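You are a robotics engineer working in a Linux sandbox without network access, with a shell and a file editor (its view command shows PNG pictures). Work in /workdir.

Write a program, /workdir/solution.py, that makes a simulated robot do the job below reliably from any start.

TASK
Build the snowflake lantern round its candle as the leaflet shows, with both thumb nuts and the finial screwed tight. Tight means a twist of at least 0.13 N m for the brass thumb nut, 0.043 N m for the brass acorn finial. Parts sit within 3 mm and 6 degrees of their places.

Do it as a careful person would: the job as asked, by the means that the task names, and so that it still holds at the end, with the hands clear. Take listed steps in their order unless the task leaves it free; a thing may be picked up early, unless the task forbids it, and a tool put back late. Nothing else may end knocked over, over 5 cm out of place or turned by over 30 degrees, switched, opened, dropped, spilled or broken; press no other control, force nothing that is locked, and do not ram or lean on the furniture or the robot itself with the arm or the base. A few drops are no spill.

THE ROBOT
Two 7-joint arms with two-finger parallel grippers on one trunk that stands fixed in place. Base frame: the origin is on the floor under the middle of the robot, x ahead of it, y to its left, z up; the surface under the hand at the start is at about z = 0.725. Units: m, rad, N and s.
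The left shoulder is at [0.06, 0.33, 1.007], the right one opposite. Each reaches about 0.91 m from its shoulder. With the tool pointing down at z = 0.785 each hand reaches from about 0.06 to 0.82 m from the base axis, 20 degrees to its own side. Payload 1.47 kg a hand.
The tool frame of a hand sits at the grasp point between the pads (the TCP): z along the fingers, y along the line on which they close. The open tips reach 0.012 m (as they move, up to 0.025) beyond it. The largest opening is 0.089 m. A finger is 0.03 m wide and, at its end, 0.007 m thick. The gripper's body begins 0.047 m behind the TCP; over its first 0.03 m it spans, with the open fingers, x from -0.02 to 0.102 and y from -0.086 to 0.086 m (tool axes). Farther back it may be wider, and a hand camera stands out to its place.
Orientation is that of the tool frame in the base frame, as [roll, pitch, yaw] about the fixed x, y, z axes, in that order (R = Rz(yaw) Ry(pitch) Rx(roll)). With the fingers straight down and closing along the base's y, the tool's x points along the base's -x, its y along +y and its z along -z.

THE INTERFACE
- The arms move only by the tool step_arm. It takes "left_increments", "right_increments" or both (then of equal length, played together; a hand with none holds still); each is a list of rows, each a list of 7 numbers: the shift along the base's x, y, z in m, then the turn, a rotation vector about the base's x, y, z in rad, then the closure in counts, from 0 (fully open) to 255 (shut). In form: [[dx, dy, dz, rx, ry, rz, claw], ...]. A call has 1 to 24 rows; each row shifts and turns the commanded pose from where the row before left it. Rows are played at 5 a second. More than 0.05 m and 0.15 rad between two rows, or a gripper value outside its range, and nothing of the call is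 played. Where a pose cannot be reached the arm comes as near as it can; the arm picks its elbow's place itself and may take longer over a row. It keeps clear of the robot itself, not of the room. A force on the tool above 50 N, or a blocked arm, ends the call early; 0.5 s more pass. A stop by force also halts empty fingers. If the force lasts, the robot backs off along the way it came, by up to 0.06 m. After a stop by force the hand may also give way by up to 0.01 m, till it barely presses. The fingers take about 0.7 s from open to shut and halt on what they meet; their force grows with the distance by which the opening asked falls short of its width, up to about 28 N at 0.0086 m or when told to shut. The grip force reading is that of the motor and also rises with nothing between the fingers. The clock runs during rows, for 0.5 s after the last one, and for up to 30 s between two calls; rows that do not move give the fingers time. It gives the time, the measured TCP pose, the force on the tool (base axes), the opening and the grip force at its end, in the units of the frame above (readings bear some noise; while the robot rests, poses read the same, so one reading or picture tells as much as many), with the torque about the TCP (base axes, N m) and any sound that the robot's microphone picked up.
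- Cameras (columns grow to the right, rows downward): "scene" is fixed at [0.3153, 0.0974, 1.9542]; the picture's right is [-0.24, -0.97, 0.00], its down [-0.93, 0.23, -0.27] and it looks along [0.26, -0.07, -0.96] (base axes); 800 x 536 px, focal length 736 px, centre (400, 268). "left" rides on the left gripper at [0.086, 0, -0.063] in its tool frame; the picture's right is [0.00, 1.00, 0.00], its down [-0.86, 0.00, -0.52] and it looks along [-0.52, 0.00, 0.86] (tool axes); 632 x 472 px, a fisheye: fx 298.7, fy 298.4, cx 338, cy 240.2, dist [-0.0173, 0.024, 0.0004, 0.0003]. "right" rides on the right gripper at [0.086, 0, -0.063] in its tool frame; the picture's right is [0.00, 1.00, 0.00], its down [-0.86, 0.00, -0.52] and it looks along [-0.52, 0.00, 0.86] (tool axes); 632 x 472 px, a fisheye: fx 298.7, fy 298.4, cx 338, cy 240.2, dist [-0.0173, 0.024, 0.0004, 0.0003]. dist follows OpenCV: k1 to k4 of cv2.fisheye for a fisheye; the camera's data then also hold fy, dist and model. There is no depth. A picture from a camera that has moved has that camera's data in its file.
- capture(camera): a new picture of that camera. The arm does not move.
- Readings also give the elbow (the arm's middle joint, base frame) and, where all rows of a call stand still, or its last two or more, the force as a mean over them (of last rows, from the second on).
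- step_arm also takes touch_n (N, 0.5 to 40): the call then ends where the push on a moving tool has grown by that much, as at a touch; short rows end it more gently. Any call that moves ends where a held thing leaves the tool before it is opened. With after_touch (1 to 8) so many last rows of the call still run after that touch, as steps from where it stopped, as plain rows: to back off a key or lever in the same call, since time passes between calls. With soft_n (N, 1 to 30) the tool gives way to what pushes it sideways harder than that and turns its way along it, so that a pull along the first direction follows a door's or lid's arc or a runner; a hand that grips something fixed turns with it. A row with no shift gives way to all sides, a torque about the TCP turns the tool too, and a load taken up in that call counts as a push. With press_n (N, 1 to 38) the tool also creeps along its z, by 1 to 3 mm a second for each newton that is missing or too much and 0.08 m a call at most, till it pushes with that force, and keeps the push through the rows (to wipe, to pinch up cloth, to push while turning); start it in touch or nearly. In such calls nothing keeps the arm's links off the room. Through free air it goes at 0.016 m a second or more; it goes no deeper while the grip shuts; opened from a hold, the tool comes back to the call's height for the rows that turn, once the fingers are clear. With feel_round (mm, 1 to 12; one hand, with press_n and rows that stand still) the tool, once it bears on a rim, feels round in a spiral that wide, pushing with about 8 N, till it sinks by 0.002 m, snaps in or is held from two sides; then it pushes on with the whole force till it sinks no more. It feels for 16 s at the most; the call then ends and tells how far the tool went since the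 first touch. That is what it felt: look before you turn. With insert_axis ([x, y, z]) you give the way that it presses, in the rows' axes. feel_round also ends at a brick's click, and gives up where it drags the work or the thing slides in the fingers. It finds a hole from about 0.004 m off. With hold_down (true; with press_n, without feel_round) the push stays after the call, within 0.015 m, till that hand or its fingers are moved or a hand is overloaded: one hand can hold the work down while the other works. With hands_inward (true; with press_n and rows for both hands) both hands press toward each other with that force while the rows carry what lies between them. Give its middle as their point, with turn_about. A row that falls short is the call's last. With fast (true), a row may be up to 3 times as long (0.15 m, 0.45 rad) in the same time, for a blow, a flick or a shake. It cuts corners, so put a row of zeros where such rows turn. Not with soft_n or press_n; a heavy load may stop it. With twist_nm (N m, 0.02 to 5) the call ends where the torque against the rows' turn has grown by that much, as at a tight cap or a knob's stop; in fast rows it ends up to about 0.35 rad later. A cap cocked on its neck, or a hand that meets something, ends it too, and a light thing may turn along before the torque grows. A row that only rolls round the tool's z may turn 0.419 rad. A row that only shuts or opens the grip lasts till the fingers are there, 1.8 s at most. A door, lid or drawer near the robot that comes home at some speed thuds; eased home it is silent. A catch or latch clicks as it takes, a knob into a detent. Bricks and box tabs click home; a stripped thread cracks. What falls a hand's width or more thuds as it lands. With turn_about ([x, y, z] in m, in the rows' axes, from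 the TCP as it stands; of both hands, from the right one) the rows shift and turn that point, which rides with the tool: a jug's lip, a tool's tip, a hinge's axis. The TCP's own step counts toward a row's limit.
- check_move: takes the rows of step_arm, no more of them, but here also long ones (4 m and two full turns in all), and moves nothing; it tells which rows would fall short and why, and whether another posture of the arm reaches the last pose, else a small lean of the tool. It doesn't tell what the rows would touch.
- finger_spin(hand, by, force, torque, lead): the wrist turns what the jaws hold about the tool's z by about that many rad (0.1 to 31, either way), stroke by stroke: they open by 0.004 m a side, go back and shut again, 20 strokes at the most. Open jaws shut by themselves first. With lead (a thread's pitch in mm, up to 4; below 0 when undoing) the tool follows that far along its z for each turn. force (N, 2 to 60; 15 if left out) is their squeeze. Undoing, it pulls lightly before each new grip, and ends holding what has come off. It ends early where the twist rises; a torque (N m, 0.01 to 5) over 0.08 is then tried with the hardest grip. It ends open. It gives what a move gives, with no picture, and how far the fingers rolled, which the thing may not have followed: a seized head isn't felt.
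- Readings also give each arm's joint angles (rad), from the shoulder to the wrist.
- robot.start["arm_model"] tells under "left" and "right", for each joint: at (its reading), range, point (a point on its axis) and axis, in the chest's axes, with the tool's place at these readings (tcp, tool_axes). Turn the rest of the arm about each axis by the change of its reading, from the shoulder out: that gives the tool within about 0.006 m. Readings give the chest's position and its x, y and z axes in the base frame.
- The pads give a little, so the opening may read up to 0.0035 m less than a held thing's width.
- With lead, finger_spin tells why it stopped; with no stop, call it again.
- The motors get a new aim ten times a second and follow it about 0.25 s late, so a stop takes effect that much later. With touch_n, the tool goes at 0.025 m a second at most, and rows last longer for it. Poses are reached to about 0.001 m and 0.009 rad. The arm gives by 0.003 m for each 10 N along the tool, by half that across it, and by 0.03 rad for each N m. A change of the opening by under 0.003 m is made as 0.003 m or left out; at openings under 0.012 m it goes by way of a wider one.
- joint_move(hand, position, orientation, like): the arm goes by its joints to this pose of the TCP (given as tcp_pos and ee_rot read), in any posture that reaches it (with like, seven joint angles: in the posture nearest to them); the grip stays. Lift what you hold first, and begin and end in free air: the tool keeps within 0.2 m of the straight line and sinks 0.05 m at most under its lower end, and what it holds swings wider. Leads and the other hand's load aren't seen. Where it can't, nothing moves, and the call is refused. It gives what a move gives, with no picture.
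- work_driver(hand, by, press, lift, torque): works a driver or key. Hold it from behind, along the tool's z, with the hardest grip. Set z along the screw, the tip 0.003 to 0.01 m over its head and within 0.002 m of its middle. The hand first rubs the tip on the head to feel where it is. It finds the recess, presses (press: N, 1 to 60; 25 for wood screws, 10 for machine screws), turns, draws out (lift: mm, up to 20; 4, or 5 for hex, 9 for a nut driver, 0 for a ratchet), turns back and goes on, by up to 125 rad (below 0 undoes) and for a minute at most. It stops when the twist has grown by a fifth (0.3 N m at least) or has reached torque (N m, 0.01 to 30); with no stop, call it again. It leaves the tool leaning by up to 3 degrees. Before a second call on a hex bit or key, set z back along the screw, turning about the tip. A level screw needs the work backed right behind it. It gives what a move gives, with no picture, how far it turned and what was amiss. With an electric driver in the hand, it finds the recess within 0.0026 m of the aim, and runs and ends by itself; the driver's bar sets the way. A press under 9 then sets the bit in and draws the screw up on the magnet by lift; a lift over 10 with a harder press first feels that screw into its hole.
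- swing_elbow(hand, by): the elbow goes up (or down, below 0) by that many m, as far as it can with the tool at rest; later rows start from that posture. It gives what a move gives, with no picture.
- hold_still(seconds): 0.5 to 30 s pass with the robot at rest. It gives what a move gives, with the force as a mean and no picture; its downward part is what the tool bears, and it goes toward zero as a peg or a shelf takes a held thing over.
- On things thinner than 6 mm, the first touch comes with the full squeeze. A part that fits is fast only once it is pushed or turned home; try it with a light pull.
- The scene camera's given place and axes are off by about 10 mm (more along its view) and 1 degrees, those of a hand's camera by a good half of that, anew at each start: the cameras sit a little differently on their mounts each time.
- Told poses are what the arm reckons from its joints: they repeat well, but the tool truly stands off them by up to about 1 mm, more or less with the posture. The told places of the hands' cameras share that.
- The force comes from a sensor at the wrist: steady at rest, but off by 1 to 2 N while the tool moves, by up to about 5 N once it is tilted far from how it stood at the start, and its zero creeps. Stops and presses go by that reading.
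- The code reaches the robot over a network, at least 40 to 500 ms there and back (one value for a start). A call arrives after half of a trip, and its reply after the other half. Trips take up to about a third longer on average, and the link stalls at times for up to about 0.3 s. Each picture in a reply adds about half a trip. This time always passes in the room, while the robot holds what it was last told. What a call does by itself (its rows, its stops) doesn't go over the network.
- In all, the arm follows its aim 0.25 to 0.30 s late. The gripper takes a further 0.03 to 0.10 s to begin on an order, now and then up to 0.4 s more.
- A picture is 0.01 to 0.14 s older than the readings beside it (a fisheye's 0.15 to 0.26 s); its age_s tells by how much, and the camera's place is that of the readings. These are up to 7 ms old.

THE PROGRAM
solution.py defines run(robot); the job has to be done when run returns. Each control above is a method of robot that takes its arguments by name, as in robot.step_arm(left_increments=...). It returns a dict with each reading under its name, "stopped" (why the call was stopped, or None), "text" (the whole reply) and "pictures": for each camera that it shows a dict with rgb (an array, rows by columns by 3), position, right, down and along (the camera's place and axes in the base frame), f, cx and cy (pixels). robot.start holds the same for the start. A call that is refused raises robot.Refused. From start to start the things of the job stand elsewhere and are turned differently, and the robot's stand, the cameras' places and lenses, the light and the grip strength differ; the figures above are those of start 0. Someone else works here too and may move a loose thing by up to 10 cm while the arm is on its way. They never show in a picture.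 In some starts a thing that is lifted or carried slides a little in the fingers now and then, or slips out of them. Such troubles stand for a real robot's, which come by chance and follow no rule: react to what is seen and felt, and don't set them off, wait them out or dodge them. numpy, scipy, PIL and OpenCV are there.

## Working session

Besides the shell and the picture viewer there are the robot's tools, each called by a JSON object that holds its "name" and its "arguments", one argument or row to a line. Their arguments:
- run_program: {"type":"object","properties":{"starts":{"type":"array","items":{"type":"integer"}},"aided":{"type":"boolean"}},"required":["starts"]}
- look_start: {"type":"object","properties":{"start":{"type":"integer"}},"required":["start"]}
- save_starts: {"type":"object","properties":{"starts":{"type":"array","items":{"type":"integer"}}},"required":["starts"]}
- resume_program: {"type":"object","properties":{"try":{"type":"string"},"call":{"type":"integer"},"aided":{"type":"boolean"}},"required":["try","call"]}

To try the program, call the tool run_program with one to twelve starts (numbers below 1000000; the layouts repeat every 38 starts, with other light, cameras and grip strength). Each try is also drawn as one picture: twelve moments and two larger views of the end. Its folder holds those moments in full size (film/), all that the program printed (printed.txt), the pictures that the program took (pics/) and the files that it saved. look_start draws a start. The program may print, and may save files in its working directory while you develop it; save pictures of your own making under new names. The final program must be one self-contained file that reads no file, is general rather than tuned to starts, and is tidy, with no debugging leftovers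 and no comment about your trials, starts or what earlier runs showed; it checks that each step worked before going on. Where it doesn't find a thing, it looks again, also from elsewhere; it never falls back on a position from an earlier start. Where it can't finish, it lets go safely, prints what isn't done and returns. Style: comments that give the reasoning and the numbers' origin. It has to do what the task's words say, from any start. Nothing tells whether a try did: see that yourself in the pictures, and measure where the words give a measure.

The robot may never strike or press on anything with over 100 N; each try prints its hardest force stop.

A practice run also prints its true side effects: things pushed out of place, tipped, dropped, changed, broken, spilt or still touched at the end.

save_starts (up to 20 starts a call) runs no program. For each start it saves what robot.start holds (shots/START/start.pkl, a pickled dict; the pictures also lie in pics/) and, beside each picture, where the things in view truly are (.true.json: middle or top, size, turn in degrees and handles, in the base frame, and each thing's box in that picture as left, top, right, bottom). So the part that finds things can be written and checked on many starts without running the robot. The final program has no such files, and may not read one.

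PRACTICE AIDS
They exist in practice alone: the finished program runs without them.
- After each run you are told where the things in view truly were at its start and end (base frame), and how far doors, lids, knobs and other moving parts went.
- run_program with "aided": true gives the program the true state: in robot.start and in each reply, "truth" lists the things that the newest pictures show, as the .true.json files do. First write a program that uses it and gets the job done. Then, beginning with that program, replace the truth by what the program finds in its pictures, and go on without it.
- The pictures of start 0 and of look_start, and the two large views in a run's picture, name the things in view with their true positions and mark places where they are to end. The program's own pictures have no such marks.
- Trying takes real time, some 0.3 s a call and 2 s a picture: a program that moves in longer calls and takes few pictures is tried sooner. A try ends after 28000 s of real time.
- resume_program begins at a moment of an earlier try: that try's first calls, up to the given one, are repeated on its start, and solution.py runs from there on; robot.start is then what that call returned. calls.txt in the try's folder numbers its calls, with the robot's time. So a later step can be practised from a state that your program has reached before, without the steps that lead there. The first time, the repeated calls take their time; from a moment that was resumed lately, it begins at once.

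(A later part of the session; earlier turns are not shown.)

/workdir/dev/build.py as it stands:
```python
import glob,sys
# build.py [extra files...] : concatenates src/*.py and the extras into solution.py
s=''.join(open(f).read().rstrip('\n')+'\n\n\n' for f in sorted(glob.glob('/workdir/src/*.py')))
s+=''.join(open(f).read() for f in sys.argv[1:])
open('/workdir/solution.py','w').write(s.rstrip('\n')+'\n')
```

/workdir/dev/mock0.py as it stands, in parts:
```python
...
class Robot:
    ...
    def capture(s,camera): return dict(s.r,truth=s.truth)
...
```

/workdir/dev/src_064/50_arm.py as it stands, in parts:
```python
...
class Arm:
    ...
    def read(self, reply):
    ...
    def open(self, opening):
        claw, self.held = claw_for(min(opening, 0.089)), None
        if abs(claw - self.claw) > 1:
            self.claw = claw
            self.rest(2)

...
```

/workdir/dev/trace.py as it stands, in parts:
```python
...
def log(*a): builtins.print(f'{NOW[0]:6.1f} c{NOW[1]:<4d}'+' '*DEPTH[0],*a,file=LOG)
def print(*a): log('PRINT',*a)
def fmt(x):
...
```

{"name": "run_program", "arguments": {
  "starts": [300,301,302,303,304,305,306,307,308,309,310,311],
  "aided": false
}}

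```text
start 300: the program ran to its end; ended at 1322 s after 532 calls; force stops 0; side effects: none; picture: runs/064_start300/film.png
truly, at the start (base frame, m): red lantern frame middle [0.711, -0.073, 0.81], turned 5.0 degrees; cream church candle middle [0.793, -0.252, 0.772], turned 175.0 degrees; snowflake pane middle [0.557, 0.123, 0.793], turned -89.0 degrees; snowflake pane middle [0.605, 0.123, 0.793], turned -89.0 degrees; snowflake pane middle [0.648, 0.124, 0.793], turned -89.0 degrees; snowflake pane middle [0.696, 0.125, 0.793], turned -89.0 degrees; red top rim middle [0.57, -0.273, 0.731], turned -1.0 degrees; green lantern roof middle [0.673, 0.295, 0.761], turned -171.0 degrees; brass thumb nut middle [0.542, -0.065, 0.732], turned 103.0 degrees; brass thumb nut middle [0.744, -0.193, 0.732], turned 169.0 degrees; brass acorn finial middle [0.766, 0.206, 0.737], turned 151.0 degrees; pane holder middle [0.627, 0.124, 0.739], turned -89.0 degrees
truly, at the end (base frame, m): red lantern frame middle [0.461, -0.071, 0.81], turned 5.0 degrees; red top rim middle [0.462, -0.071, 0.877], turned 6.0 degrees; green lantern roof middle [0.462, -0.071, 0.911], turned -173.0 degrees; brass thumb nut middle [0.41, -0.132, 0.89], turned 78.0 degrees; brass thumb nut middle [0.512, -0.01, 0.89], turned 99.0 degrees; brass acorn finial middle [0.462, -0.071, 0.955], turned -109.0 degrees
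All parts are in.

start 301: the program ran to its end; ended at 1254 s after 485 calls; force stops 0; side effects: none; picture: runs/064_start301/film.png
truly, at the start (base frame, m): red lantern frame middle [0.512, -0.077, 0.81], turned -142.0 degrees; cream church candle middle [0.713, -0.208, 0.772], turned -30.0 degrees; snowflake pane middle [0.619, 0.169, 0.793], turned -108.0 degrees; snowflake pane middle [0.664, 0.154, 0.793], turned -108.0 degrees; snowflake pane middle [0.706, 0.14, 0.793], turned -108.0 degrees; snowflake pane middle [0.751, 0.125, 0.793], turned -108.0 degrees; red top rim middle [0.699, -0.396, 0.731], turned 164.0 degrees; green lantern roof middle [0.772, 0.384, 0.761], turned -88.0 degrees; brass thumb nut middle [0.677, -0.137, 0.732], turned 5.0 degrees; brass thumb nut middle [0.49, -0.266, 0.732], turned -115.0 degrees; brass acorn finial middle [0.619, 0.324, 0.737], turned 38.0 degrees; pane holder middle [0.685, 0.147, 0.739], turned -108.0 degrees
truly, at the end (base frame, m): red lantern frame middle [0.513, -0.076, 0.81], turned -142.0 degrees; cream church candle middle [0.513, -0.076, 0.785], turned -93.0 degrees; snowflake pane middle [0.546, -0.121, 0.807], turned 38.0 degrees; snowflake pane middle [0.479, -0.032, 0.807], turned -142.0 degrees; snowflake pane middle [0.557, -0.043, 0.807], turned -52.0 degrees; snowflake pane middle [0.469, -0.111, 0.807], turned -52.0 degrees; red top rim middle [0.513, -0.077, 0.877], turned 38.0 degrees; green lantern roof middle [0.513, -0.077, 0.911], turned -52.0 degrees; brass thumb nut middle [0.522, 0.002, 0.89], turned -26.0 degrees; brass thumb nut middle [0.503, -0.155, 0.89], turned 0.0 degrees; brass acorn finial middle [0.513, -0.077, 0.955], turned 138.0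 degrees
All parts are in.

start 302: the program ran to its end; ended at 1598 s after 674 calls; force stops 0; side effects: none; picture: runs/064_start302/film.png
truly, at the start (base frame, m): red lantern frame middle [0.521, -0.239, 0.81], turned 94.0 degrees; cream church candle middle [0.756, -0.278, 0.772], turned 174.0 degrees; snowflake pane middle [0.565, 0.041, 0.793], turned -80.0 degrees; snowflake pane middle [0.613, 0.049, 0.793], turned -80.0 degrees; snowflake pane middle [0.656, 0.057, 0.793], turned -80.0 degrees; snowflake pane middle [0.703, 0.066, 0.793], turned -80.0 degrees; red top rim middle [0.725, -0.517, 0.731], turned -111.0 degrees; green lantern roof middle [0.525, 0.214, 0.761], turned 94.0 degrees; brass thumb nut middle [0.671, -0.277, 0.732], turned 34.0 degrees; brass thumb nut middle [0.674, -0.183, 0.732], turned -72.0 degrees; brass acorn finial middle [0.7, -0.088, 0.737], turned 91.0 degrees; pane holder middle [0.634, 0.053, 0.739], turned -80.0 degrees
truly, at the end (base frame, m): red lantern frame middle [0.52, -0.238, 0.81], turned 94.0 degrees; cream church candle middle [0.52, -0.239, 0.785], turned -36.0 degrees; snowflake pane middle [0.464, -0.242, 0.807], turned 94.0 degrees; snowflake pane middle [0.523, -0.294, 0.807], turned -176.0 degrees; snowflake pane middle [0.516, -0.183, 0.807], turned 4.0 degrees; red top rim middle [0.519, -0.238, 0.877], turned 94.0 degrees; green lantern roof middle [0.519, -0.238, 0.911], turned 95.0 degrees; brass thumb nut middle [0.579, -0.291, 0.89], turned -74.0 degrees; brass thumb nut middle [0.46, -0.186, 0.89], turned -147.0 degrees; brass acorn finial middle [0.519, -0.238, 0.955], turned 147.0 degrees
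Setback: the fingers met something on their way to the rim
Setback: the rim slipped out of the fingers
Setback: the other nut slipped out of the fingers
Setback: the other nut is upside down
All parts are in.

start 303: the program ran to its end; ended at 1101 s after 427 calls; force stops 0; side effects: none; picture: runs/064_start303/film.png
truly, at the start (base frame, m): red lantern frame middle [0.538, 0.043, 0.81], turned -86.0 degrees; cream church candle middle [0.571, -0.149, 0.772], turned -145.0 degrees; snowflake pane middle [0.587, 0.241, 0.793], turned -89.0 degrees; snowflake pane middle [0.635, 0.242, 0.793], turned -89.0 degrees; snowflake pane middle [0.679, 0.243, 0.793], turned -89.0 degrees; snowflake pane middle [0.727, 0.244, 0.793], turned -89.0 degrees; red top rim middle [0.761, -0.336, 0.731], turned -39.0 degrees; green lantern roof middle [0.593, 0.397, 0.761], turned 109.0 degrees; brass thumb nut middle [0.686, 0.067, 0.732], turned 66.0 degrees; brass thumb nut middle [0.733, 0.09, 0.732], turned -157.0 degrees; brass acorn finial middle [0.366, 0.318, 0.737], turned 142.0 degrees; pane holder middle [0.657, 0.243, 0.739], turned -89.0 degrees
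truly, at the end (base frame, m): red lantern frame middle [0.537, 0.043, 0.81], turned -88.0 degrees; cream church candle middle [0.537, 0.044, 0.785], turned -162.0 degrees; snowflake pane middle [0.534, 0.1, 0.807], turned 2.0 degrees; snowflake pane middle [0.593, 0.046, 0.807], turned 92.0 degrees; snowflake pane middle [0.54, -0.012, 0.807], turned -177.0 degrees; red top rim middle [0.536, 0.043, 0.877], turned -88.0 degrees; green lantern roof middle [0.536, 0.043, 0.911], turned -88.0 degrees; brass thumb nut middle [0.478, 0.097, 0.89], turned -1.0 degrees; brass thumb nut middle [0.595, -0.01, 0.89], turned -124.0 degrees; brass acorn finial middle [0.536, 0.043, 0.955], turned -123.0 degrees
All parts are in.

start 304: the program ran to its end; ended at 1414 s after 524 calls; force stops 0; side effects: none; picture: runs/064_start304/film.png
truly, at the start (base frame, m): red lantern frame middle [0.635, 0.005, 0.81], turned -100.0 degrees; cream church candle middle [0.729, -0.145, 0.772], turned -40.0 degrees; snowflake pane middle [0.609, 0.182, 0.793], turned -76.0 degrees; snowflake pane middle [0.655, 0.194, 0.793], turned -76.0 degrees; snowflake pane middle [0.698, 0.204, 0.793], turned -76.0 degrees; snowflake pane middle [0.744, 0.216, 0.793], turned -76.0 degrees; red top rim middle [0.773, -0.357, 0.731], turned -57.0 degrees; green lantern roof middle [0.737, 0.366, 0.761], turned -105.0 degrees; brass thumb nut middle [0.649, -0.198, 0.732], turned 110.0 degrees; brass thumb nut middle [0.606, -0.325, 0.732], turned -79.0 degrees; brass acorn finial middle [0.427, 0.007, 0.737], turned 121.0 degrees
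truly, at the end (base frame, m): red lantern frame middle [0.634, 0.004, 0.81], turned -101.0 degrees; snowflake pane middle [0.579, 0.014, 0.807], turned 79.0 degrees; red top rim middle [0.633, 0.005, 0.877], turned -101.0 degrees; green lantern roof middle [0.633, 0.004, 0.911], turned -10.0 degrees; brass thumb nut middle [0.589, 0.07, 0.89], turned 110.0 degrees; brass thumb nut middle [0.678, -0.061, 0.89], turned 174.0 degrees; brass acorn finial middle [0.633, 0.004, 0.955], turned 124.0 degrees
Setback: the roof slipped out of the fingers
Setback: the finial slipped out of the fingers
All parts are in.

start 305: the program ran to its end; ended at 1182 s after 486 calls; force stops 0; side effects: none; picture: runs/064_start305/film.png
truly, at the start (base frame, m): red lantern frame middle [0.569, -0.036, 0.81], turned -88.0 degrees; cream church candle middle [0.674, -0.177, 0.772], turned -38.0 degrees; snowflake pane middle [0.432, 0.197, 0.793], turned -119.0 degrees; snowflake pane middle [0.474, 0.174, 0.793], turned -119.0 degrees; snowflake pane middle [0.512, 0.154, 0.793], turned -119.0 degrees; snowflake pane middle [0.554, 0.131, 0.793], turned -119.0 degrees; red top rim middle [0.577, -0.384, 0.731], turned -47.0 degrees; green lantern roof middle [0.603, 0.356, 0.761], turned 100.0 degrees; brass thumb nut middle [0.684, -0.019, 0.732], turned -160.0 degrees; brass thumb nut middle [0.528, -0.215, 0.732], turned 164.0 degrees; brass acorn finial middle [0.742, 0.265, 0.737], turned -176.0 degrees; pane holder middle [0.493, 0.164, 0.739], turned -119.0 degrees
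truly, at the end (base frame, m): red lantern frame middle [0.484, -0.062, 0.81], turned -89.0 degrees; snowflake pane middle [0.427, -0.063, 0.807], turned -89.0 degrees; snowflake pane middle [0.484, -0.119, 0.807], turned -179.0 degrees; red top rim middle [0.484, -0.062, 0.877], turned 91.0 degrees; green lantern roof middle [0.484, -0.062, 0.911], turned -90.0 degrees; brass thumb nut middle [0.541, -0.117, 0.89], turned -10.0 degrees; brass thumb nut middle [0.427, -0.007, 0.89], turned -90.0 degrees; brass acorn finial middle [0.484, -0.062, 0.955], turned -75.0 degrees
Setback: the fingers met something on their way to the rim
All parts are in.

start 306: the program ran to its end; ended at 1148 s after 461 calls; force stops 0; side effects: none; picture: runs/064_start306/film.png
truly, at the start (base frame, m): red lantern frame middle [0.564, -0.179, 0.81], turned -64.0 degrees; cream church candle middle [0.658, -0.342, 0.772], turned -5.0 degrees; snowflake pane middle [0.6, 0.035, 0.793], turned -90.0 degrees; snowflake pane middle [0.648, 0.035, 0.793], turned -90.0 degrees; snowflake pane middle [0.692, 0.035, 0.793], turned -90.0 degrees; snowflake pane middle [0.74, 0.035, 0.793], turned -90.0 degrees; red top rim middle [0.762, -0.531, 0.731], turned -13.0 degrees; green lantern roof middle [0.695, 0.22, 0.761], turned -85.0 degrees; brass thumb nut middle [0.562, -0.416, 0.732], turned -123.0 degrees; brass thumb nut middle [0.725, -0.275, 0.732], turned 44.0 degrees; brass acorn finial middle [0.497, -0.037, 0.737], turned 156.0 degrees
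truly, at the end (base frame, m): red lantern frame middle [0.563, -0.18, 0.81], turned -64.0 degrees; snowflake pane middle [0.539, -0.13, 0.807], turned -154.0 degrees; red top rim middle [0.563, -0.18, 0.877], turned 116.0 degrees; green lantern roof middle [0.563, -0.181, 0.911], turned 27.0 degrees; brass thumb nut middle [0.488, -0.154, 0.89], turned -134.0 degrees; brass thumb nut middle [0.638, -0.206, 0.89], turned -135.0 degrees; brass acorn finial middle [0.563, -0.181, 0.955], turned 150.0 degrees
All parts are in.

start 307: the program ran to its end; ended at 1173 s after 454 calls; force stops 0; side effects: none; picture: runs/064_start307/film.png
truly, at the start (base frame, m): red lantern frame middle [0.523, 0.13, 0.81], turned -102.0 degrees; cream church candle middle [0.58, -0.011, 0.772], turned -1.0 degrees; snowflake pane middle [0.593, 0.332, 0.793], turned -90.0 degrees; snowflake pane middle [0.641, 0.332, 0.793], turned -90.0 degrees; snowflake pane middle [0.685, 0.332, 0.793], turned -90.0 degrees; snowflake pane middle [0.733, 0.332, 0.793], turned -90.0 degrees; red top rim middle [0.747, -0.23, 0.731], turned 45.0 degrees; green lantern roof middle [0.424, 0.494, 0.761], turned 77.0 degrees; brass thumb nut middle [0.476, -0.015, 0.732], turned 119.0 degrees; brass thumb nut middle [0.381, -0.1, 0.732], turned -92.0 degrees; brass acorn finial middle [0.706, 0.15, 0.737], turned -180.0 degrees; pane holder middle [0.663, 0.332, 0.739], turned -90.0 degrees
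truly, at the end (base frame, m): red lantern frame middle [0.522, 0.129, 0.81], turned -103.0 degrees; snowflake pane middle [0.468, 0.142, 0.807], turned -103.0 degrees; red top rim middle [0.523, 0.128, 0.877], turned 77.0 degrees; green lantern roof middle [0.523, 0.128, 0.911], turned 167.0 degrees; brass thumb nut middle [0.564, 0.061, 0.89], turned 95.0 degrees; brass thumb nut middle [0.481, 0.196, 0.89], turned -176.0 degrees; brass acorn finial middle [0.523, 0.128, 0.955], turned -147.0 degrees
All parts are in.

start 308: the program ran to its end; ended at 1276 s after 521 calls; force stops 0; side effects: none; picture: runs/064_start308/film.png
truly, at the start (base frame, m): red lantern frame middle [0.625, 0.112, 0.81], turned -100.0 degrees; cream church candle middle [0.685, -0.02, 0.772], turned -178.0 degrees; snowflake pane middle [0.618, 0.333, 0.793], turned -105.0 degrees; snowflake pane middle [0.664, 0.321, 0.793], turned -105.0 degrees; snowflake pane middle [0.707, 0.31, 0.793], turned -105.0 degrees; snowflake pane middle [0.753, 0.297, 0.793], turned -105.0 degrees; red top rim middle [0.59, -0.25, 0.731], turned 12.0 degrees; green lantern roof middle [0.614, 0.486, 0.761], turned 86.0 degrees; brass thumb nut middle [0.478, -0.087, 0.732], turned -62.0 degrees; brass thumb nut middle [0.738, -0.184, 0.732], turned -65.0 degrees; brass acorn finial middle [0.488, 0.161, 0.737], turned -58.0 degrees
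truly, at the end (base frame, m): red lantern frame middle [0.625, 0.112, 0.81], turned -100.0 degrees; snowflake pane middle [0.57, 0.121, 0.807], turned 80.0 degrees; snowflake pane middle [0.635, 0.167, 0.807], turned -10.0 degrees; red top rim middle [0.626, 0.111, 0.877], turned -100.0 degrees; green lantern roof middle [0.626, 0.111, 0.911], turned -99.0 degrees; brass thumb nut middle [0.58, 0.177, 0.89], turned -49.0 degrees; brass thumb nut middle [0.67, 0.047, 0.89], turned -131.0 degrees; brass acorn finial middle [0.626, 0.111, 0.955], turned 159.0 degrees
Setback: the other nut slipped out of the fingers
All parts are in.

start 309: the program ran to its end; ended at 384 s after 253 calls; force stops 0; side effects: none; picture: runs/064_start309/film.png
truly, at the start (base frame, m): red lantern frame middle [0.4, -0.135, 0.81], turned 15.0 degrees; cream church candle middle [0.588, -0.139, 0.772], turned 9.0 degrees; snowflake pane middle [0.582, 0.098, 0.793], turned -83.0 degrees; snowflake pane middle [0.629, 0.104, 0.793], turned -83.0 degrees; snowflake pane middle [0.673, 0.109, 0.793], turned -83.0 degrees; snowflake pane middle [0.72, 0.115, 0.793], turned -83.0 degrees; red top rim middle [0.639, -0.37, 0.731], turned 11.0 degrees; green lantern roof middle [0.806, 0.345, 0.761], turned 90.0 degrees; brass thumb nut middle [0.648, -0.007, 0.732], turned 149.0 degrees; brass thumb nut middle [0.563, -0.075, 0.732], turned -125.0 degrees; brass acorn finial middle [0.701, 0.312, 0.737], turned -62.0 degrees; pane holder middle [0.651, 0.106, 0.739], turned -83.0 degrees
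truly, at the end (base frame, m): red lantern frame middle [0.413, 0.149, 0.81], turned 120.0 degrees; cream church candle middle [0.414, 0.149, 0.785], turned -7.0 degrees; snowflake pane middle [0.582, 0.098, 0.793], turned -83.0 degrees; snowflake pane middle [0.629, 0.104, 0.793], turned -83.0 degrees; snowflake pane middle [0.673, 0.109, 0.793], turned -83.0 degrees; snowflake pane middle [0.324, 0.471, 0.726], turned -153.0 degrees; red top rim middle [0.639, -0.37, 0.731], turned 11.0 degrees; green lantern roof middle [0.806, 0.345, 0.761], turned 90.0 degrees; brass thumb nut middle [0.648, -0.007, 0.732], turned 149.0 degrees; brass thumb nut middle [0.563, -0.075, 0.732], turned -125.0 degrees; brass acorn finial middle [0.701, 0.312, 0.737], turned -62.0 degrees
Setback: the pane slipped out of the fingers
Setback: the left arm did not get to the end of its path: it fell short
Setback: the left arm did not get to the end of its path: it fell short
Setback: the left arm did not get to the end of its path: it fell short
Setback: the left arm did not get to the end of its path: it fell short
Setback: the left arm did not get to the end of its path: it fell short
Setback: the left arm did not get to the end of its path: it fell short
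Setback: the left arm did not get to the end of its path: it fell short
Setback: the left arm did not get to the end of its path: it fell short
Setback: the left arm did not get to the end of its path: it fell short
Setback: the left arm did not get to the end of its path: it fell short
Setback: the left arm did not get to the end of its path: it fell short
Not built in: pane, pane, pane, pane, rim, nut, other nut, roof, finial

start 310: the program ran to its end; ended at 1154 s after 463 calls; force stops 0; side effects: none; picture: runs/064_start310/film.png
truly, at the start (base frame, m): red lantern frame middle [0.519, -0.013, 0.81], turned 56.0 degrees; cream church candle middle [0.671, -0.053, 0.772], turned 57.0 degrees; snowflake pane middle [0.566, 0.24, 0.793], turned -97.0 degrees; snowflake pane middle [0.614, 0.234, 0.793], turned -97.0 degrees; snowflake pane middle [0.657, 0.229, 0.793], turned -97.0 degrees; snowflake pane middle [0.705, 0.224, 0.793], turned -97.0 degrees; red top rim middle [0.742, -0.338, 0.731], turned 154.0 degrees; green lantern roof middle [0.797, 0.416, 0.761], turned -105.0 degrees; brass thumb nut middle [0.459, -0.186, 0.732], turned 160.0 degrees; brass thumb nut middle [0.705, -0.134, 0.732], turned 112.0 degrees; brass acorn finial middle [0.581, 0.354, 0.737], turned -172.0 degrees
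truly, at the end (base frame, m): red lantern frame middle [0.518, -0.013, 0.81], turned 56.0 degrees; cream church candle middle [0.519, -0.014, 0.785], turned -92.0 degrees; snowflake pane middle [0.472, 0.018, 0.807], turned -124.0 degrees; snowflake pane middle [0.55, 0.033, 0.807], turned -34.0 degrees; snowflake pane middle [0.564, -0.045, 0.807], turned 56.0 degrees; snowflake pane middle [0.487, -0.06, 0.807], turned -34.0 degrees; red top rim middle [0.519, -0.013, 0.877], turned 56.0 degrees; green lantern roof middle [0.519, -0.013, 0.911], turned -33.0 degrees; brass thumb nut middle [0.533, -0.091, 0.89], turned 129.0 degrees; brass thumb nut middle [0.503, 0.064, 0.89], turned -50.0 degrees; brass acorn finial middle [0.519, -0.013, 0.955], turned 22.0 degrees
All parts are in.

start 311: the program ran to its end; ended at 1475 s after 698 calls; force stops 0; side effects: none; picture: runs/064_start311/film.png
truly, at the start (base frame, m): red lantern frame middle [0.619, 0.042, 0.81], turned 79.0 degrees; cream church candle middle [0.525, -0.104, 0.772], turned -3.0 degrees; snowflake pane middle [0.512, 0.218, 0.793], turned -89.0 degrees; snowflake pane middle [0.56, 0.219, 0.793], turned -89.0 degrees; snowflake pane middle [0.604, 0.22, 0.793], turned -89.0 degrees; snowflake pane middle [0.652, 0.221, 0.793], turned -89.0 degrees; red top rim middle [0.616, -0.298, 0.731], turned 16.0 degrees; green lantern roof middle [0.555, 0.404, 0.761], turned 93.0 degrees; brass thumb nut middle [0.485, 0.092, 0.732], turned 22.0 degrees; brass thumb nut middle [0.618, -0.079, 0.732], turned -74.0 degrees; brass acorn finial middle [0.74, 0.402, 0.737], turned 154.0 degrees; pane holder middle [0.582, 0.219, 0.739], turned -89.0 degrees; snowflake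 lantern leaflet middle [0.843, 0.024, 0.858], turned -85.0 degrees
truly, at the end (base frame, m): red lantern frame middle [0.617, 0.044, 0.81], turned 79.0 degrees; snowflake pane middle [0.606, -0.011, 0.807], turned -11.0 degrees; snowflake pane middle [0.562, 0.055, 0.807], turned 79.0 degrees; red top rim middle [0.617, 0.044, 0.877], turned -101.0 degrees; green lantern roof middle [0.617, 0.044, 0.911], turned 170.0 degrees; brass thumb nut middle [0.573, 0.109, 0.89], turned -41.0 degrees; brass thumb nut middle [0.661, -0.022, 0.89], turned -170.0 degrees; brass acorn finial middle [0.617, 0.044, 0.955], turned -68.0 degrees
Setback: the pane slipped out of the fingers
Setback: the nut slipped out of the fingers
All parts are in.
```

View /workdir/runs/064_start309/film.png

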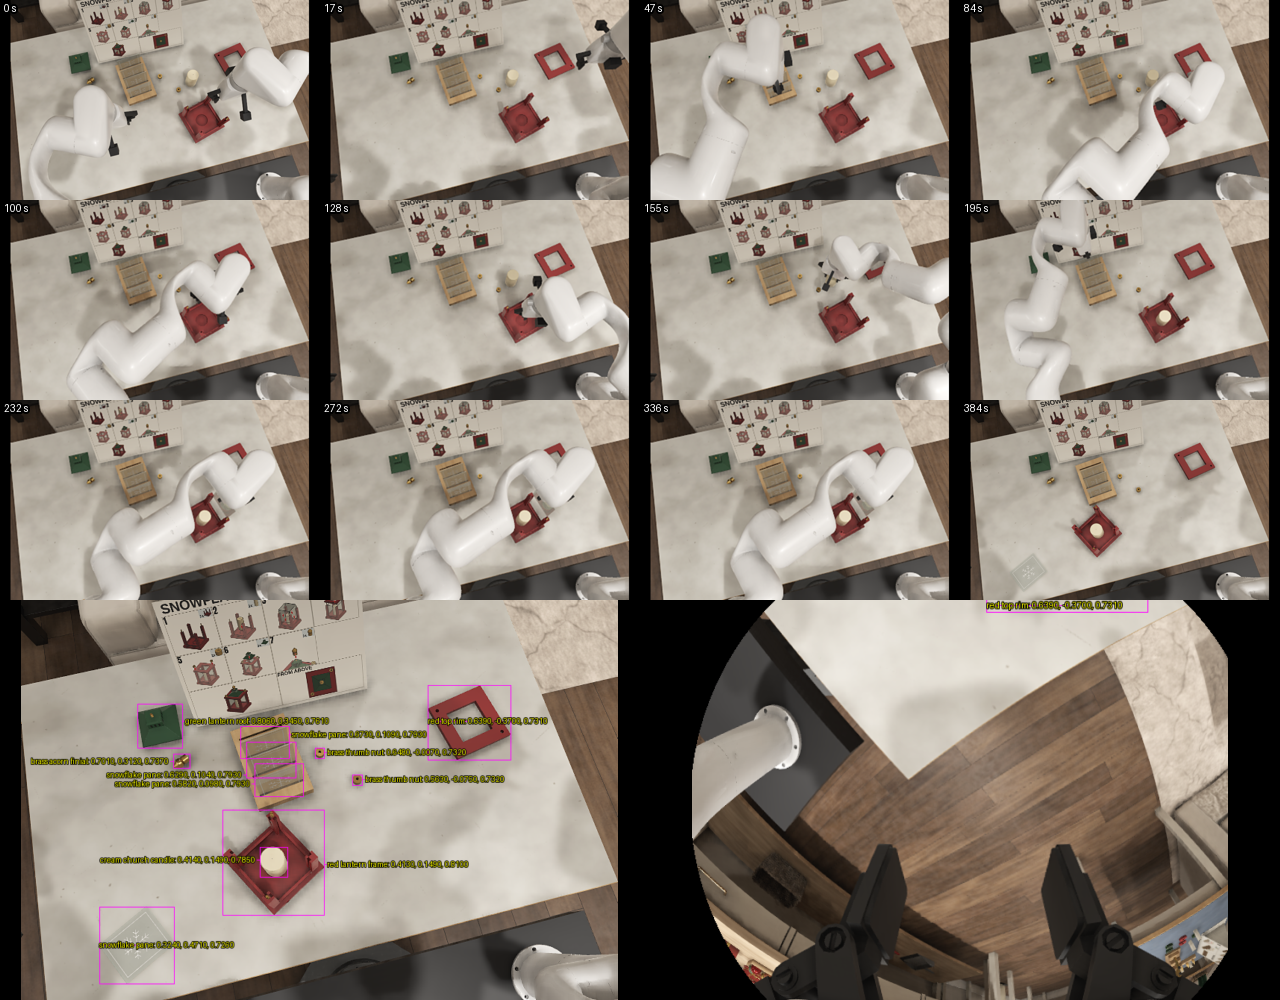

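```bash
cd /workdir; ls runs/064_start309 runs/064_start309/film; awk 'NR>85' runs/064_start309/calls.txt | awk '{printf "%s:%s:%s ", $1,$2,substr($4,1,5)} END{print ""}' | cut -c1-3000
```

```text
runs/064_start309:
calls.txt
film
film.png
pics
printed.txt
solution.py

runs/064_start309/film:
00_0s.png
01_17s.png
02_47s.png
03_84s.png
04_100s.png
05_128s.png
06_155s.png
07_195s.png
08_232s.png
09_272s.png
10_336s.png
11_384s.png
86:174.0:step_ 87:175.1:step_ 88:176.2:step_ 89:177.3:step_ 90:180.2:step_ 91:182.1:step_ 92:183.4:step_ 93:185.2:step_ 94:185.6:check 95:188.9:step_ 96:190.6:step_ 97:190.8:check 98:195.2:step_ 99:195.4:captu 100:196.9:step_ 101:197.0:captu 102:198.3:step_ 103:199.4:step_ 104:200.4:step_ 105:201.5:step_ 106:202.7:step_ 107:205.2:step_ 108:206.5:step_ 109:207.6:step_ 110:209.3:step_ 111:209.8:check 112:214.5:step_ 113:214.7:captu 114:216.1:step_ 115:217.2:step_ 116:218.3:step_ 117:221.4:step_ 118:222.7:step_ 119:222.9:captu 120:224.0:step_ 121:225.2:step_ 122:226.3:step_ 123:227.4:step_ 124:228.6:step_ 125:231.7:step_ 126:233.0:step_ 127:233.1:captu 128:234.3:step_ 129:235.4:step_ 130:238.6:step_ 131:239.9:step_ 132:240.1:captu 133:241.2:step_ 134:242.4:step_ 135:243.4:step_ 136:244.6:step_ 137:247.6:step_ 138:248.9:step_ 139:249.1:captu 140:250.3:step_ 141:251.4:step_ 142:254.5:step_ 143:255.8:step_ 144:255.9:captu 145:257.1:step_ 146:258.2:step_ 147:259.3:step_ 148:260.4:step_ 149:261.5:step_ 150:264.5:step_ 151:265.8:step_ 152:266.0:captu 153:267.4:step_ 154:268.5:step_ 155:269.7:step_ 156:270.7:step_ 157:271.9:step_ 158:272.9:step_ 159:276.0:step_ 160:277.2:step_ 161:277.4:captu 162:278.8:step_ 163:279.9:step_ 164:281.0:step_ 165:282.1:step_ 166:283.2:step_ 167:286.2:step_ 168:287.5:step_ 169:287.7:captu 170:289.1:step_ 171:290.2:step_ 172:291.3:step_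 173:292.3:step_ 174:293.4:step_ 175:294.6:step_ 176:297.6:step_ 177:298.8:step_ 178:299.0:captu 179:300.4:step_ 180:301.5:step_ 181:302.6:step_ 182:305.6:step_ 183:306.9:step_ 184:307.1:captu 185:308.5:step_ 186:309.6:step_ 187:310.8:step_ 188:311.8:step_ 189:312.9:step_ 190:314.1:step_ 191:317.1:step_ 192:318.4:step_ 193:318.6:captu 194:320.1:step_ 195:321.3:step_ 196:322.5:step_ 197:323.6:step_ 198:324.7:step_ 199:325.8:step_ 200:328.7:step_ 201:330.0:step_ 202:330.2:captu 203:331.8:step_ 204:332.9:step_ 205:335.9:step_ 206:337.2:step_ 207:337.4:captu 208:339.0:step_ 209:340.1:step_ 210:341.1:step_ 211:342.2:step_ 212:343.3:step_ 213:344.4:step_ 214:347.2:step_ 215:348.5:step_ 216:349.9:step_ 217:351.0:swing 218:351.2:check 219:352.7:step_ 220:354.4:step_ 221:355.5:swing 222:355.7:check 223:356.9:step_ 224:357.8:step_ 225:358.0:check 226:359.1:step_ 227:360.2:step_ 228:360.4:check 229:361.5:step_ 230:363.2:step_ 231:363.4:check 232:364.5:step_ 233:365.4:step_ 234:365.6:check 235:366.7:step_ 236:367.7:step_ 237:367.9:check 238:369.0:step_ 239:369.9:step_ 240:370.1:check 241:371.1:step_ 242:372.1:step_ 243:372.3:check 244:373.4:step_ 245:374.3:step_ 246:374.5:check 247:375.6:step_ 248:376.6:step_ 249:376.8:check 250:377.8:step_ 251:378.8:step_ 252:379.0:check 253:383.9:step_ 
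```

```bash
cd /workdir; python - <<'E'
p='dev/trace.py'; s=open(p).read()
if 'SHORTFALL' not in s:
    s+='''
_play0=Arm.play
def play0(self,poses,**o):
    try: return _play0(self,poses,**o)
    except Setback as e:
        if 'did not get' in str(e): log('SHORTFALL goal',fmt(poses[-1]),'at',fmt(self.at),self.joints.round(2).tolist(),self.force,LAST[0][:400].replace('\\n',' | '))
        raise
Arm.play=play0
LAST=['']
_step0=Arm.step
def step0(self,rows,**o):
    r=_step0(self,rows,**o)
    if len(rows)>1: LAST[0]=' | '.join(l for l in r['text'].split('\\n') if not l.startswith(('left_','right_','chest','time','truth')))
    return r
Arm.step=step0
'''
    open(p,'w').write(s)
E
python dev/build.py dev/trace.py
```

```text
(no output)
```

{"name": "run_program", "arguments": {
  "starts": [309],
  "aided": true
}}

```text
start 309: the program ran to its end; ended at 1353 s after 549 calls; force stops 0; side effects: none; picture: runs/065_start309/film.png
truly, at the start (base frame, m): red lantern frame middle [0.4, -0.135, 0.81], turned 15.0 degrees; cream church candle middle [0.588, -0.139, 0.772], turned 9.0 degrees; snowflake pane middle [0.582, 0.098, 0.793], turned -83.0 degrees; snowflake pane middle [0.629, 0.104, 0.793], turned -83.0 degrees; snowflake pane middle [0.673, 0.109, 0.793], turned -83.0 degrees; snowflake pane middle [0.72, 0.115, 0.793], turned -83.0 degrees; red top rim middle [0.639, -0.37, 0.731], turned 11.0 degrees; green lantern roof middle [0.806, 0.345, 0.761], turned 90.0 degrees; brass thumb nut middle [0.648, -0.007, 0.732], turned 149.0 degrees; brass thumb nut middle [0.563, -0.075, 0.732], turned -125.0 degrees; brass acorn finial middle [0.701, 0.312, 0.737], turned -62.0 degrees; pane holder middle [0.651, 0.106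, 0.739], turned -83.0 degrees
truly, at the end (base frame, m): red lantern frame middle [0.401, -0.134, 0.81], turned 15.0 degrees; snowflake pane middle [0.386, -0.08, 0.807], turned -165.0 degrees; snowflake pane middle [0.416, -0.188, 0.807], turned -165.0 degrees; red top rim middle [0.4, -0.134, 0.877], turned 16.0 degrees; green lantern roof middle [0.401, -0.134, 0.911], turned -164.0 degrees; brass thumb nut middle [0.361, -0.203, 0.89], turned 35.0 degrees; brass thumb nut middle [0.44, -0.066, 0.89], turned 178.0 degrees; brass acorn finial middle [0.401, -0.134, 0.955], turned -153.0 degrees
```

```bash
cd /workdir; grep -n -m1 -A48 "build_in pane" runs/065_start309/log.txt | cut -c1-220; grep -c SHORTFALL runs/065_start309/log.txt; ls runs/064_start309/pics | tr '\n' ' '; head -5 runs/064_start309/calls.txt
```

```text
55: 189.2 c95   build_in pane
56- 189.2 c95    take left pane <0.7224 0.1176 0.8521 y97.2 t0.0>
57- 189.2 c95     park right
58- 200.1 c101     look 17 left <0.7226 0.1171 0.9204 y97.2 t0.1>
59- 200.1 c101    = see 0.0032 holder <0.6510 0.1055 0.7250 y-82.9 t0.0> ttilt 0 err [-0.0, -0.5, 0.0] yaw 0.1 
60- 201.8 c103     look 18 left <0.7229 0.1147 0.8902 y97.2 t0.1>
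61- 201.8 c103    = see 0.0005 holder <0.6512 0.1059 0.7250 y-83.0 t0.0> ttilt 0 err [0.2, -0.1, 0.0] yaw 0.0 
62- 214.4 c112   = take True op 0.0027 
63- 214.4 c112   bring left
64- 214.4 c112    park right
65- 219.6 c115    look 19 left <0.4133 -0.1886 1.0298 y15.5 t0.3>
66- 219.6 c115    = see_in_hand None grasp [-0.1, 0.0, 120.7] tilt 0.3  ttilt 1 err [-1.9, -0.4, 5.1] yaw -0.5 
67- 219.6 c115    = see 0.0011 frame <0.3999 -0.1344 0.7250 y15.3 t0.0> ttilt 0 err [-0.1, 0.6, -12.0] yaw 0.3 
68- 219.6 c115   = bring <-0.0000 -0.0560 0.0200 y180.0 t0.0>  
69- 219.6 c115   set_in left <0.4146 -0.1884 0.7450 y-164.7 t0.0> 0.1500 0.0010
70- 222.4 c117    = hover True <0.4148 -0.1891 1.0210 y15.1 t0.3> 
71- 229.6 c119     STOP in row 5 (left hand): the force on the tool changed by as much [0.4147, -0.1888, 0.9957] [0.0, 0.0, 0.2] [0.0, -0.04, -0.01] {}
72- 229.6 c119    = lower True (0.0340)<0.4147 -0.1888 0.9957 y15.1 t0.3>[0.  0.  0.2] foot 0.8750 
73- 231.5 c121    look 20 left <0.4148 -0.1884 1.0203 y15.1 t0.4>
74- 231.5 c121    = see_in_hand None grasp [-0.1, 0.0, 120.7] tilt 0.4  ttilt 1 err [-1.4, -1.0, 4.6] yaw 0.1 
75- 236.2 c125    = hover True <0.4144 -0.1886 1.0207 y15.1 t0.2> 
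76- 244.8 c127    = lower False (0.0340)<0.4138 -0.1888 0.9864 y15.1 t0.4>[-1.6 -0.3 -0.3] foot 0.8657 
77- 252.4 c129    = lower False (0.1167,0.0040,8)<0.4143 -0.1887 0.8706 y15.1 t0.4>[-0.4  0.4  3.2] foot 0.7499 
78- 254.2 c130     STOP in row 5 (left hand): the force on the tool changed by as much [0.4152, -0.1887, 0.8701] [-0.4, -0.2, 0.3] [0.05, 0.06, 0.0] {}
79- 254.2 c130    = lower True (0.0090)<0.4152 -0.1887 0.8701 y15.1 t0.6>[-0.4 -0.2  0.3] foot 0.7494 
80- 254.2 c130    feel_top left pane <0.4146 -0.1884 0.7450 y-164.7 t0.0>
81- 254.2 c130     let_go left [0.     0.     0.0439]
82- 264.8 c135      STOP in row 24 (left hand): the force on the tool changed by as muc [0.4146, -0.1884, 0.8928] [0.0, 0.0, 0.4] [0.01, 0.01, 0.0] {}
83- 264.8 c135     = lower True (0.0245)<0.4146 -0.1884 0.8928 y15.2 t0.2>[0.  0.  0.4] 
84- 266.2 c136    = feel_top -0.0011  
85- 267.7 c137  build_in pane
86- 267.7 c137   take left pane <0.6750 0.1088 0.8521 y97.0 t0.0>
87- 267.7 c137    park right
88- 270.4 c139    swing_elbow {'hand': 'left', 'by': 0.03167507995591645}
89- 274.3 c142     look 21 left <0.6751 0.1088 0.9198 y96.9 t0.2>
90- 274.3 c142    = see 0.0003 holder <0.6513 0.1057 0.7250 y-83.0 t0.0> ttilt 0 err [0.3, -0.3, 0.0] yaw 0.0 
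91- 276.1 c144     look 22 left <0.6752 0.1081 0.8901 y97.4 t0.3>
92- 276.1 c144    = see 0.0003 holder <0.6514 0.1053 0.7250 y-83.0 t0.0> ttilt 0 err [0.4, -0.7, 0.0] yaw 0.0 
93- 284.1 c149   = take True op 0.0027 
94- 284.1 c149   bring left
95- 284.1 c149    park right
96- 291.6 c153    look 23 left <0.4539 -0.1212 1.0300 y-74.3 t0.4>
97- 291.6 c153    = see_in_hand None grasp [-1.0, 0.0, 121.2] tilt 0.5  ttilt 0 err [0.0, 0.8, -0.2] yaw -0.3 
98- 291.6 c153    = see 0.0009 frame <0.4003 -0.1345 0.7250 y15.5 t0.0> ttilt 0 err [0.3, 0.5, -12.0] yaw 0.5 
99- 291.6 c153   = bring <0.0560 -0.0000 0.0200 y-90.0 t0.0>  
100- 291.6 c153   set_in left <0.4543 -0.1196 0.7450 y-74.5 t0.0> 0.1500 0.0010
101- 294.6 c155    = hover True <0.4549 -0.1203 1.0211 y-74.3 t0.3> 
102- 302.6 c157     STOP in row 10 (left hand): the force on the tool changed by as muc [0.4545, -0.1199, 0.9906] [0.0, 0.2, -0.9] [0.06, 0.05, 0.0] {}
103- 302.6 c157    = lower True (0.0340)<0.4545 -0.1199 0.9906 y-74.3 t0.3>[ 0.   0.2 -0.9] foot 0.8694 
0
000_left.json 000_left.png 000_right.json 000_right.png 000_scene.json 000_scene.png 011_right.json 011_right.png 016_right.json 016_right.png 021_right.json 021_right.png 027_left.json 027_left.png 031_left.json 031_left.png 037_left.json 037_left.png 044_left.json 044_left.png 049_left.json 049_left.png 054_left.json 054_left.png 059_left.json 059_left.png 068_right.json 068_right.png 073_right.json 073_right.png 078_right.json 078_right.png 083_right.json 083_right.png 091_right.json 091_right.png 093_right.json 093_right.png 103_right.json 103_right.png 123_left.json 123_left.png 125_left.json 125_left.png 138_left.json 138_left.png 145_left.json 145_left.png 154_left.json 154_left.png 159_left.json 159_left.png 167_left.json 167_left.png 172_left.json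 172_left.png 181_left.json 181_left.png 191_left.json 191_left.png 200_left.json 200_left.png 209_left.json 209_left.png 216_left.json 216_left.png 226_left.json 226_left.png 235_left.json 235_left.png 241_left.json 241_left.png 1 0.2 s check_move
2 5.7 s step_arm
3 9.6 s step_arm
4 11.1 s swing_elbow
5 11.3 s check_move
```

View /workdir/runs/064_start309/film/08_232s.png

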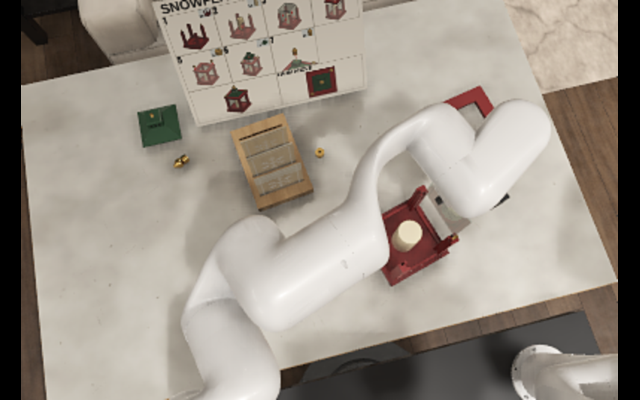

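```bash
cd /workdir; python - <<'E'
import cv2,numpy as np
d='runs/064_start309/pics/'
ims=[cv2.imread(d+f'{n}_left.png') for n in (125,138,145,241)]
cv2.imwrite('view/a309.png',np.vstack([np.hstack(ims[:2]),np.hstack(ims[2:])]))
E
cat > solution.py <<'E'
def run(robot):
    s=robot.start
    print({k:v for k,v in s.items() if k.startswith(('left','stopped'))})
    print(s['text'][:500])
    r=robot.capture(camera='left')
    print([(t['name'],t.get('centre'),t.get('tilt')) for t in r.get('truth',[]) if 'pane' in t['name'] or 'frame' in t['name']])
    r=robot.capture(camera='scene')
    print([(t['name'],t.get('centre'),t.get('tilt')) for t in r.get('truth',[]) if 'pane' in t['name'] or 'frame' in t['name']])
E
```

```text
(no output)
```

View /workdir/view/a309.png

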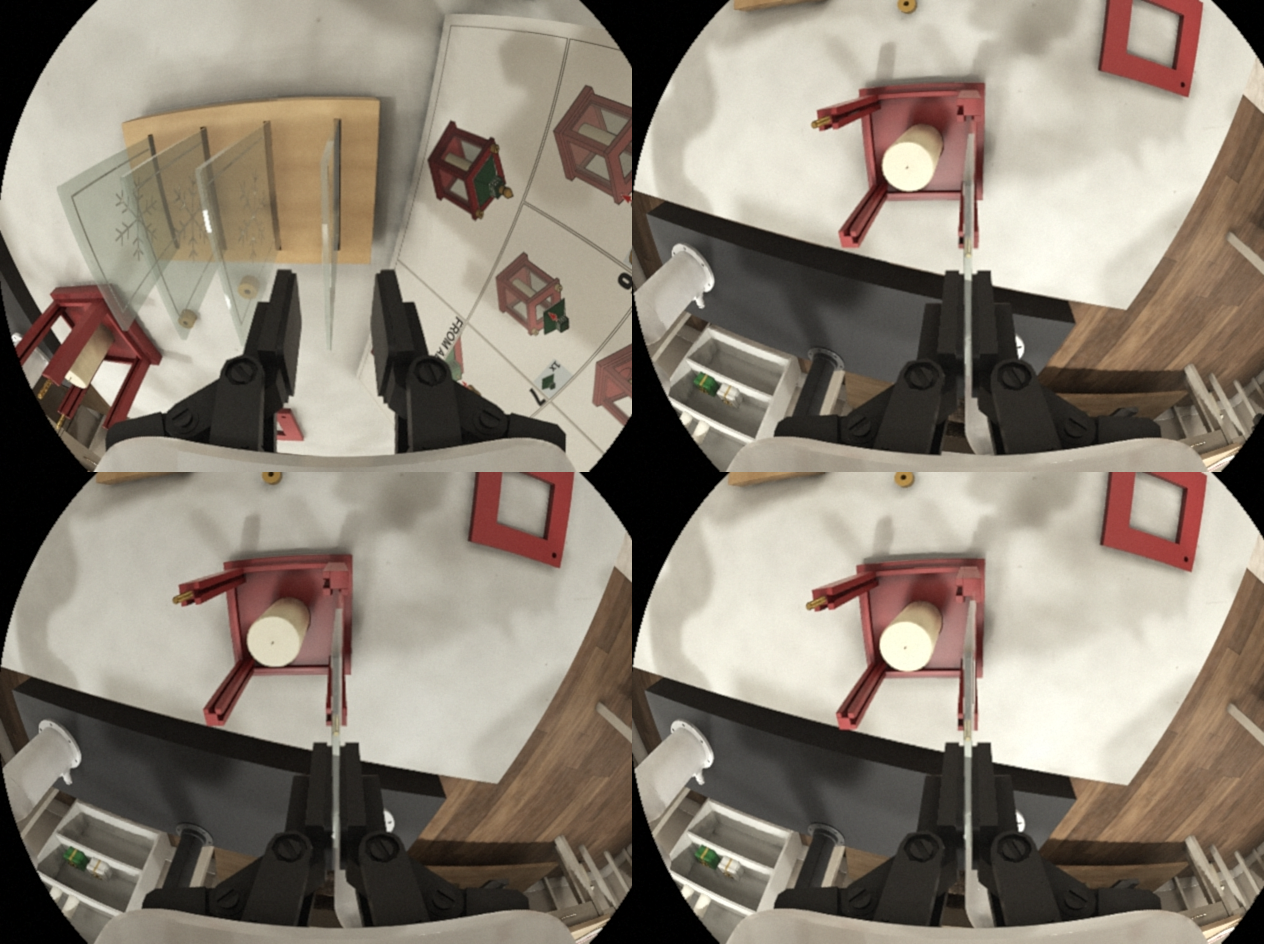

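{"name": "resume_program", "arguments": {
  "try": "064_start309",
  "call": 215,
  "aided": true
}}

```text
start 309: the program ran to its end; ended at 349 s after 2 calls; force stops 0; side effects: none; picture: runs/066_start309/film.png
truly, at the start (base frame, m): red lantern frame middle [0.4, -0.135, 0.81], turned 15.0 degrees; cream church candle middle [0.588, -0.139, 0.772], turned 9.0 degrees; snowflake pane middle [0.582, 0.098, 0.793], turned -83.0 degrees; snowflake pane middle [0.629, 0.104, 0.793], turned -83.0 degrees; snowflake pane middle [0.673, 0.109, 0.793], turned -83.0 degrees; snowflake pane middle [0.72, 0.115, 0.793], turned -83.0 degrees; red top rim middle [0.639, -0.37, 0.731], turned 11.0 degrees; green lantern roof middle [0.806, 0.345, 0.761], turned 90.0 degrees; brass thumb nut middle [0.648, -0.007, 0.732], turned 149.0 degrees; brass thumb nut middle [0.563, -0.075, 0.732], turned -125.0 degrees; brass acorn finial middle [0.701, 0.312, 0.737], turned -62.0 degrees; pane holder middle [0.651, 0.106, 0.739], turned -83.0 degrees
truly, at the end (base frame, m): red lantern frame middle [0.4, -0.135, 0.81], turned 15.0 degrees; cream church candle middle [0.4, -0.134, 0.785], turned -115.0 degrees; snowflake pane middle [0.582, 0.098, 0.793], turned -83.0 degrees; snowflake pane middle [0.629, 0.104, 0.793], turned -83.0 degrees; snowflake pane middle [0.673, 0.109, 0.793], turned -83.0 degrees; snowflake pane middle [0.424, -0.188, 0.906], turned -167.0 degrees; red top rim middle [0.639, -0.37, 0.731], turned 11.0 degrees; green lantern roof middle [0.806, 0.345, 0.761], turned 90.0 degrees; brass thumb nut middle [0.648, -0.007, 0.732], turned 149.0 degrees; brass thumb nut middle [0.563, -0.075, 0.732], turned -125.0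 degrees; brass acorn finial middle [0.701, 0.312, 0.737], turned -62.0 degrees
{'stopped': 'stopped in row 3 (left hand): the held thing left the tool; the commanded pose is now the measured one', 'left_tcp_pos': [0.4076, -0.1921, 1.0214], 'left_ee_rot': [-3.14, -0.005, 0.265], 'left_ft_force': [0.2, -0.1, -0.1], 'left_wrist_torque': [0.01, 0.04, 0.0], 'left_opening': 0.0, 'left_grasp_force': 17.2, 'left_joint angles': [0.543, 0.684, 0.773, 1.08, -0.463, 1.539, 1.473], 'left_elbow': [0.2241, 0.1878, 1.2099], "left joints allow a turn about the tool's z of": [4.712, -1.745], 'stopped in row 3 (left hand)': 'the held thing left the tool; the commanded pose is now the measured one'}
time_s: 348.5
left_tcp_pos: [0.4076, -0.1921, 1.0214]
left_ee_rot: [-3.14, -0.005, 0.265]
left_ft_force: [0.2, -0.1, -0.1]
left_wrist_torque: [0.01, 0.04, 0.0]
left_opening: 0.0
left_grasp_force: 17.2
left_joint angles: [0.543, 0.684, 0.773, 1.08, -0.463, 1.539, 1.473]
left_elbow: [0.2241, 0.1878, 1.2099]
right_tcp_pos: [0.3597, -0.5499, 1.0601]
right_ee_rot: [3.14, 0.0, 0.932]
right_ft_force: [-0.1, 0.1, 0.1]
right_wrist_torque: [0.0, -0.02, 0.0]
right_opening: 0.0632
right_grasp_force: 0.1
rig
[('red lantern frame', [0.4, -0.135, 0.81], 0), ('snowflake pane', [0.582, 0.098, 0.793], 2), ('snowflake pane', [0.629, 0.104, 0.793], 2), ('snowflake pane', [0.673, 0.109, 0.793], 2), ('snowflake pane', [0.424, -0.188, 0.906], 37)]
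[('red lantern frame', [0.4, -0.135, 0.81], 0), ('snowflake pane', [0.582, 0.098, 0.793], 2), ('snowflake pane', [0.629, 0.104, 0.793], 2), ('snowflake pane', [0.673, 0.109, 0.793], 2), ('snowflake pane', [0.424, -0.188, 0.906], 37)]
```

```bash
cd /workdir; cat > /tmp/t5.py <<'E'
import glob,re,collections
N=collections.Counter()
for d in sorted(glob.glob('/workdir/runs/0[3-6][0-9]_start*/log.txt')):
    if int(d.split('/')[-2][:3])<40: continue
    L=open(d).read().split('\n'); cur=None
    for i,l in enumerate(L):
        m=re.search(r'set_in \w+ <\S+ \S+ 0.7450 .*> 0.1500',l)
        if m:
            hs=[]; tilt=''
            for k in L[i+1:]:
                if 'build_in' in k or 'PRINT' in k or 'true_up' in k or 'END' in k: end=k[12:60].strip(); break
                mm=re.search(r'= lower True.* foot (\S+)',k)
                if mm: hs.append(round((float(mm[1])-.745)*1e3))
                if '= hover False' in k: hs.append('H')
                mm=re.search(r'see_in_hand.*ttilt (\S+) err (\[.*\])',k)
                if mm and len(hs)>1: hs.append('t'+mm[1])
            n=sum(1 for h in hs if not str(h).startswith('t')); N[n]+=1
            if n>3 or 'build_in' not in end and n>1: print(d.split('/')[-2],*hs,end)
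print(sorted(N.items()))
E
python /tmp/t5.py | cut -c1-260 | tail -60
```

```text
046_start147 126 125 t0 126 t0 0 build_in pane
047_start164 137 136 t4 136 t4 136 t4 136 t4 136 t4 136 t4 137 t3 136 t3 137 t3 136 t4 137 t3 136 t4 PRINT Setback: the pane does not go into its se
047_start168 148 124 t0 149 t1 0 build_in pane
049_start164 126 126 t0 126 t0 126 t0 126 t1 126 t0 126 t0 126 t0 125 t0 126 t0 126 t0 126 t0 0 build_in pane
051_start171 125 124 t0 126 t1 0 build_in pane
051_start173 125 124 t0 126 t0 0 build_in pane
051_start175 151 151 t1 126 t1 153 t1 7 build_in rim
051_start180 130 130 t2 130 t2 129 t1 130 t2 6 build_in rim
052_start181 147 148 t0 124 t0 149 t0 6 build_in pane
052_start187 150 150 t5 150 t5 150 t5 150 t6 150 t6 149 t6 150 t6 149 t6 150 t6 149 t6 150 t6 149 t7 150 t7 148 t7 150 t7 148 t7 150 t7 148 t7 150 t7 148 t7 150 t7 147 t8 true_up right
055_start187 145 145 t15 145 t15 145 t16 145 t14 147 t12 147 t11 148 t11 147 t10 149 t9 148 t8 PRINT Setback: the pane slipped out of the fing
056_start164 126 125 t1 126 t0 126 t0 126 t0 126 t0 126 t0 125 t1 125 t0 125 t0 126 t0 125 t0 0 build_in pane
057_start203 25 150 t0 26 t0 150 t1 151 t1 151 t1 PRINT Setback: the pane slipped out of the fing
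059_start207 125 125 t0 126 t0 0 build_in pane
059_start207 125 125 t0 124 t0 148 t0 0 build_in pane
061_start215 125 124 t0 126 t0 0 build_in pane
061_start224 125 126 t0 124 t0 127 t1 0 build_in pane
[(1, 266), (2, 50), (3, 46), (4, 6), (5, 4), (6, 2), (11, 1), (13, 3), (23, 1)]
```

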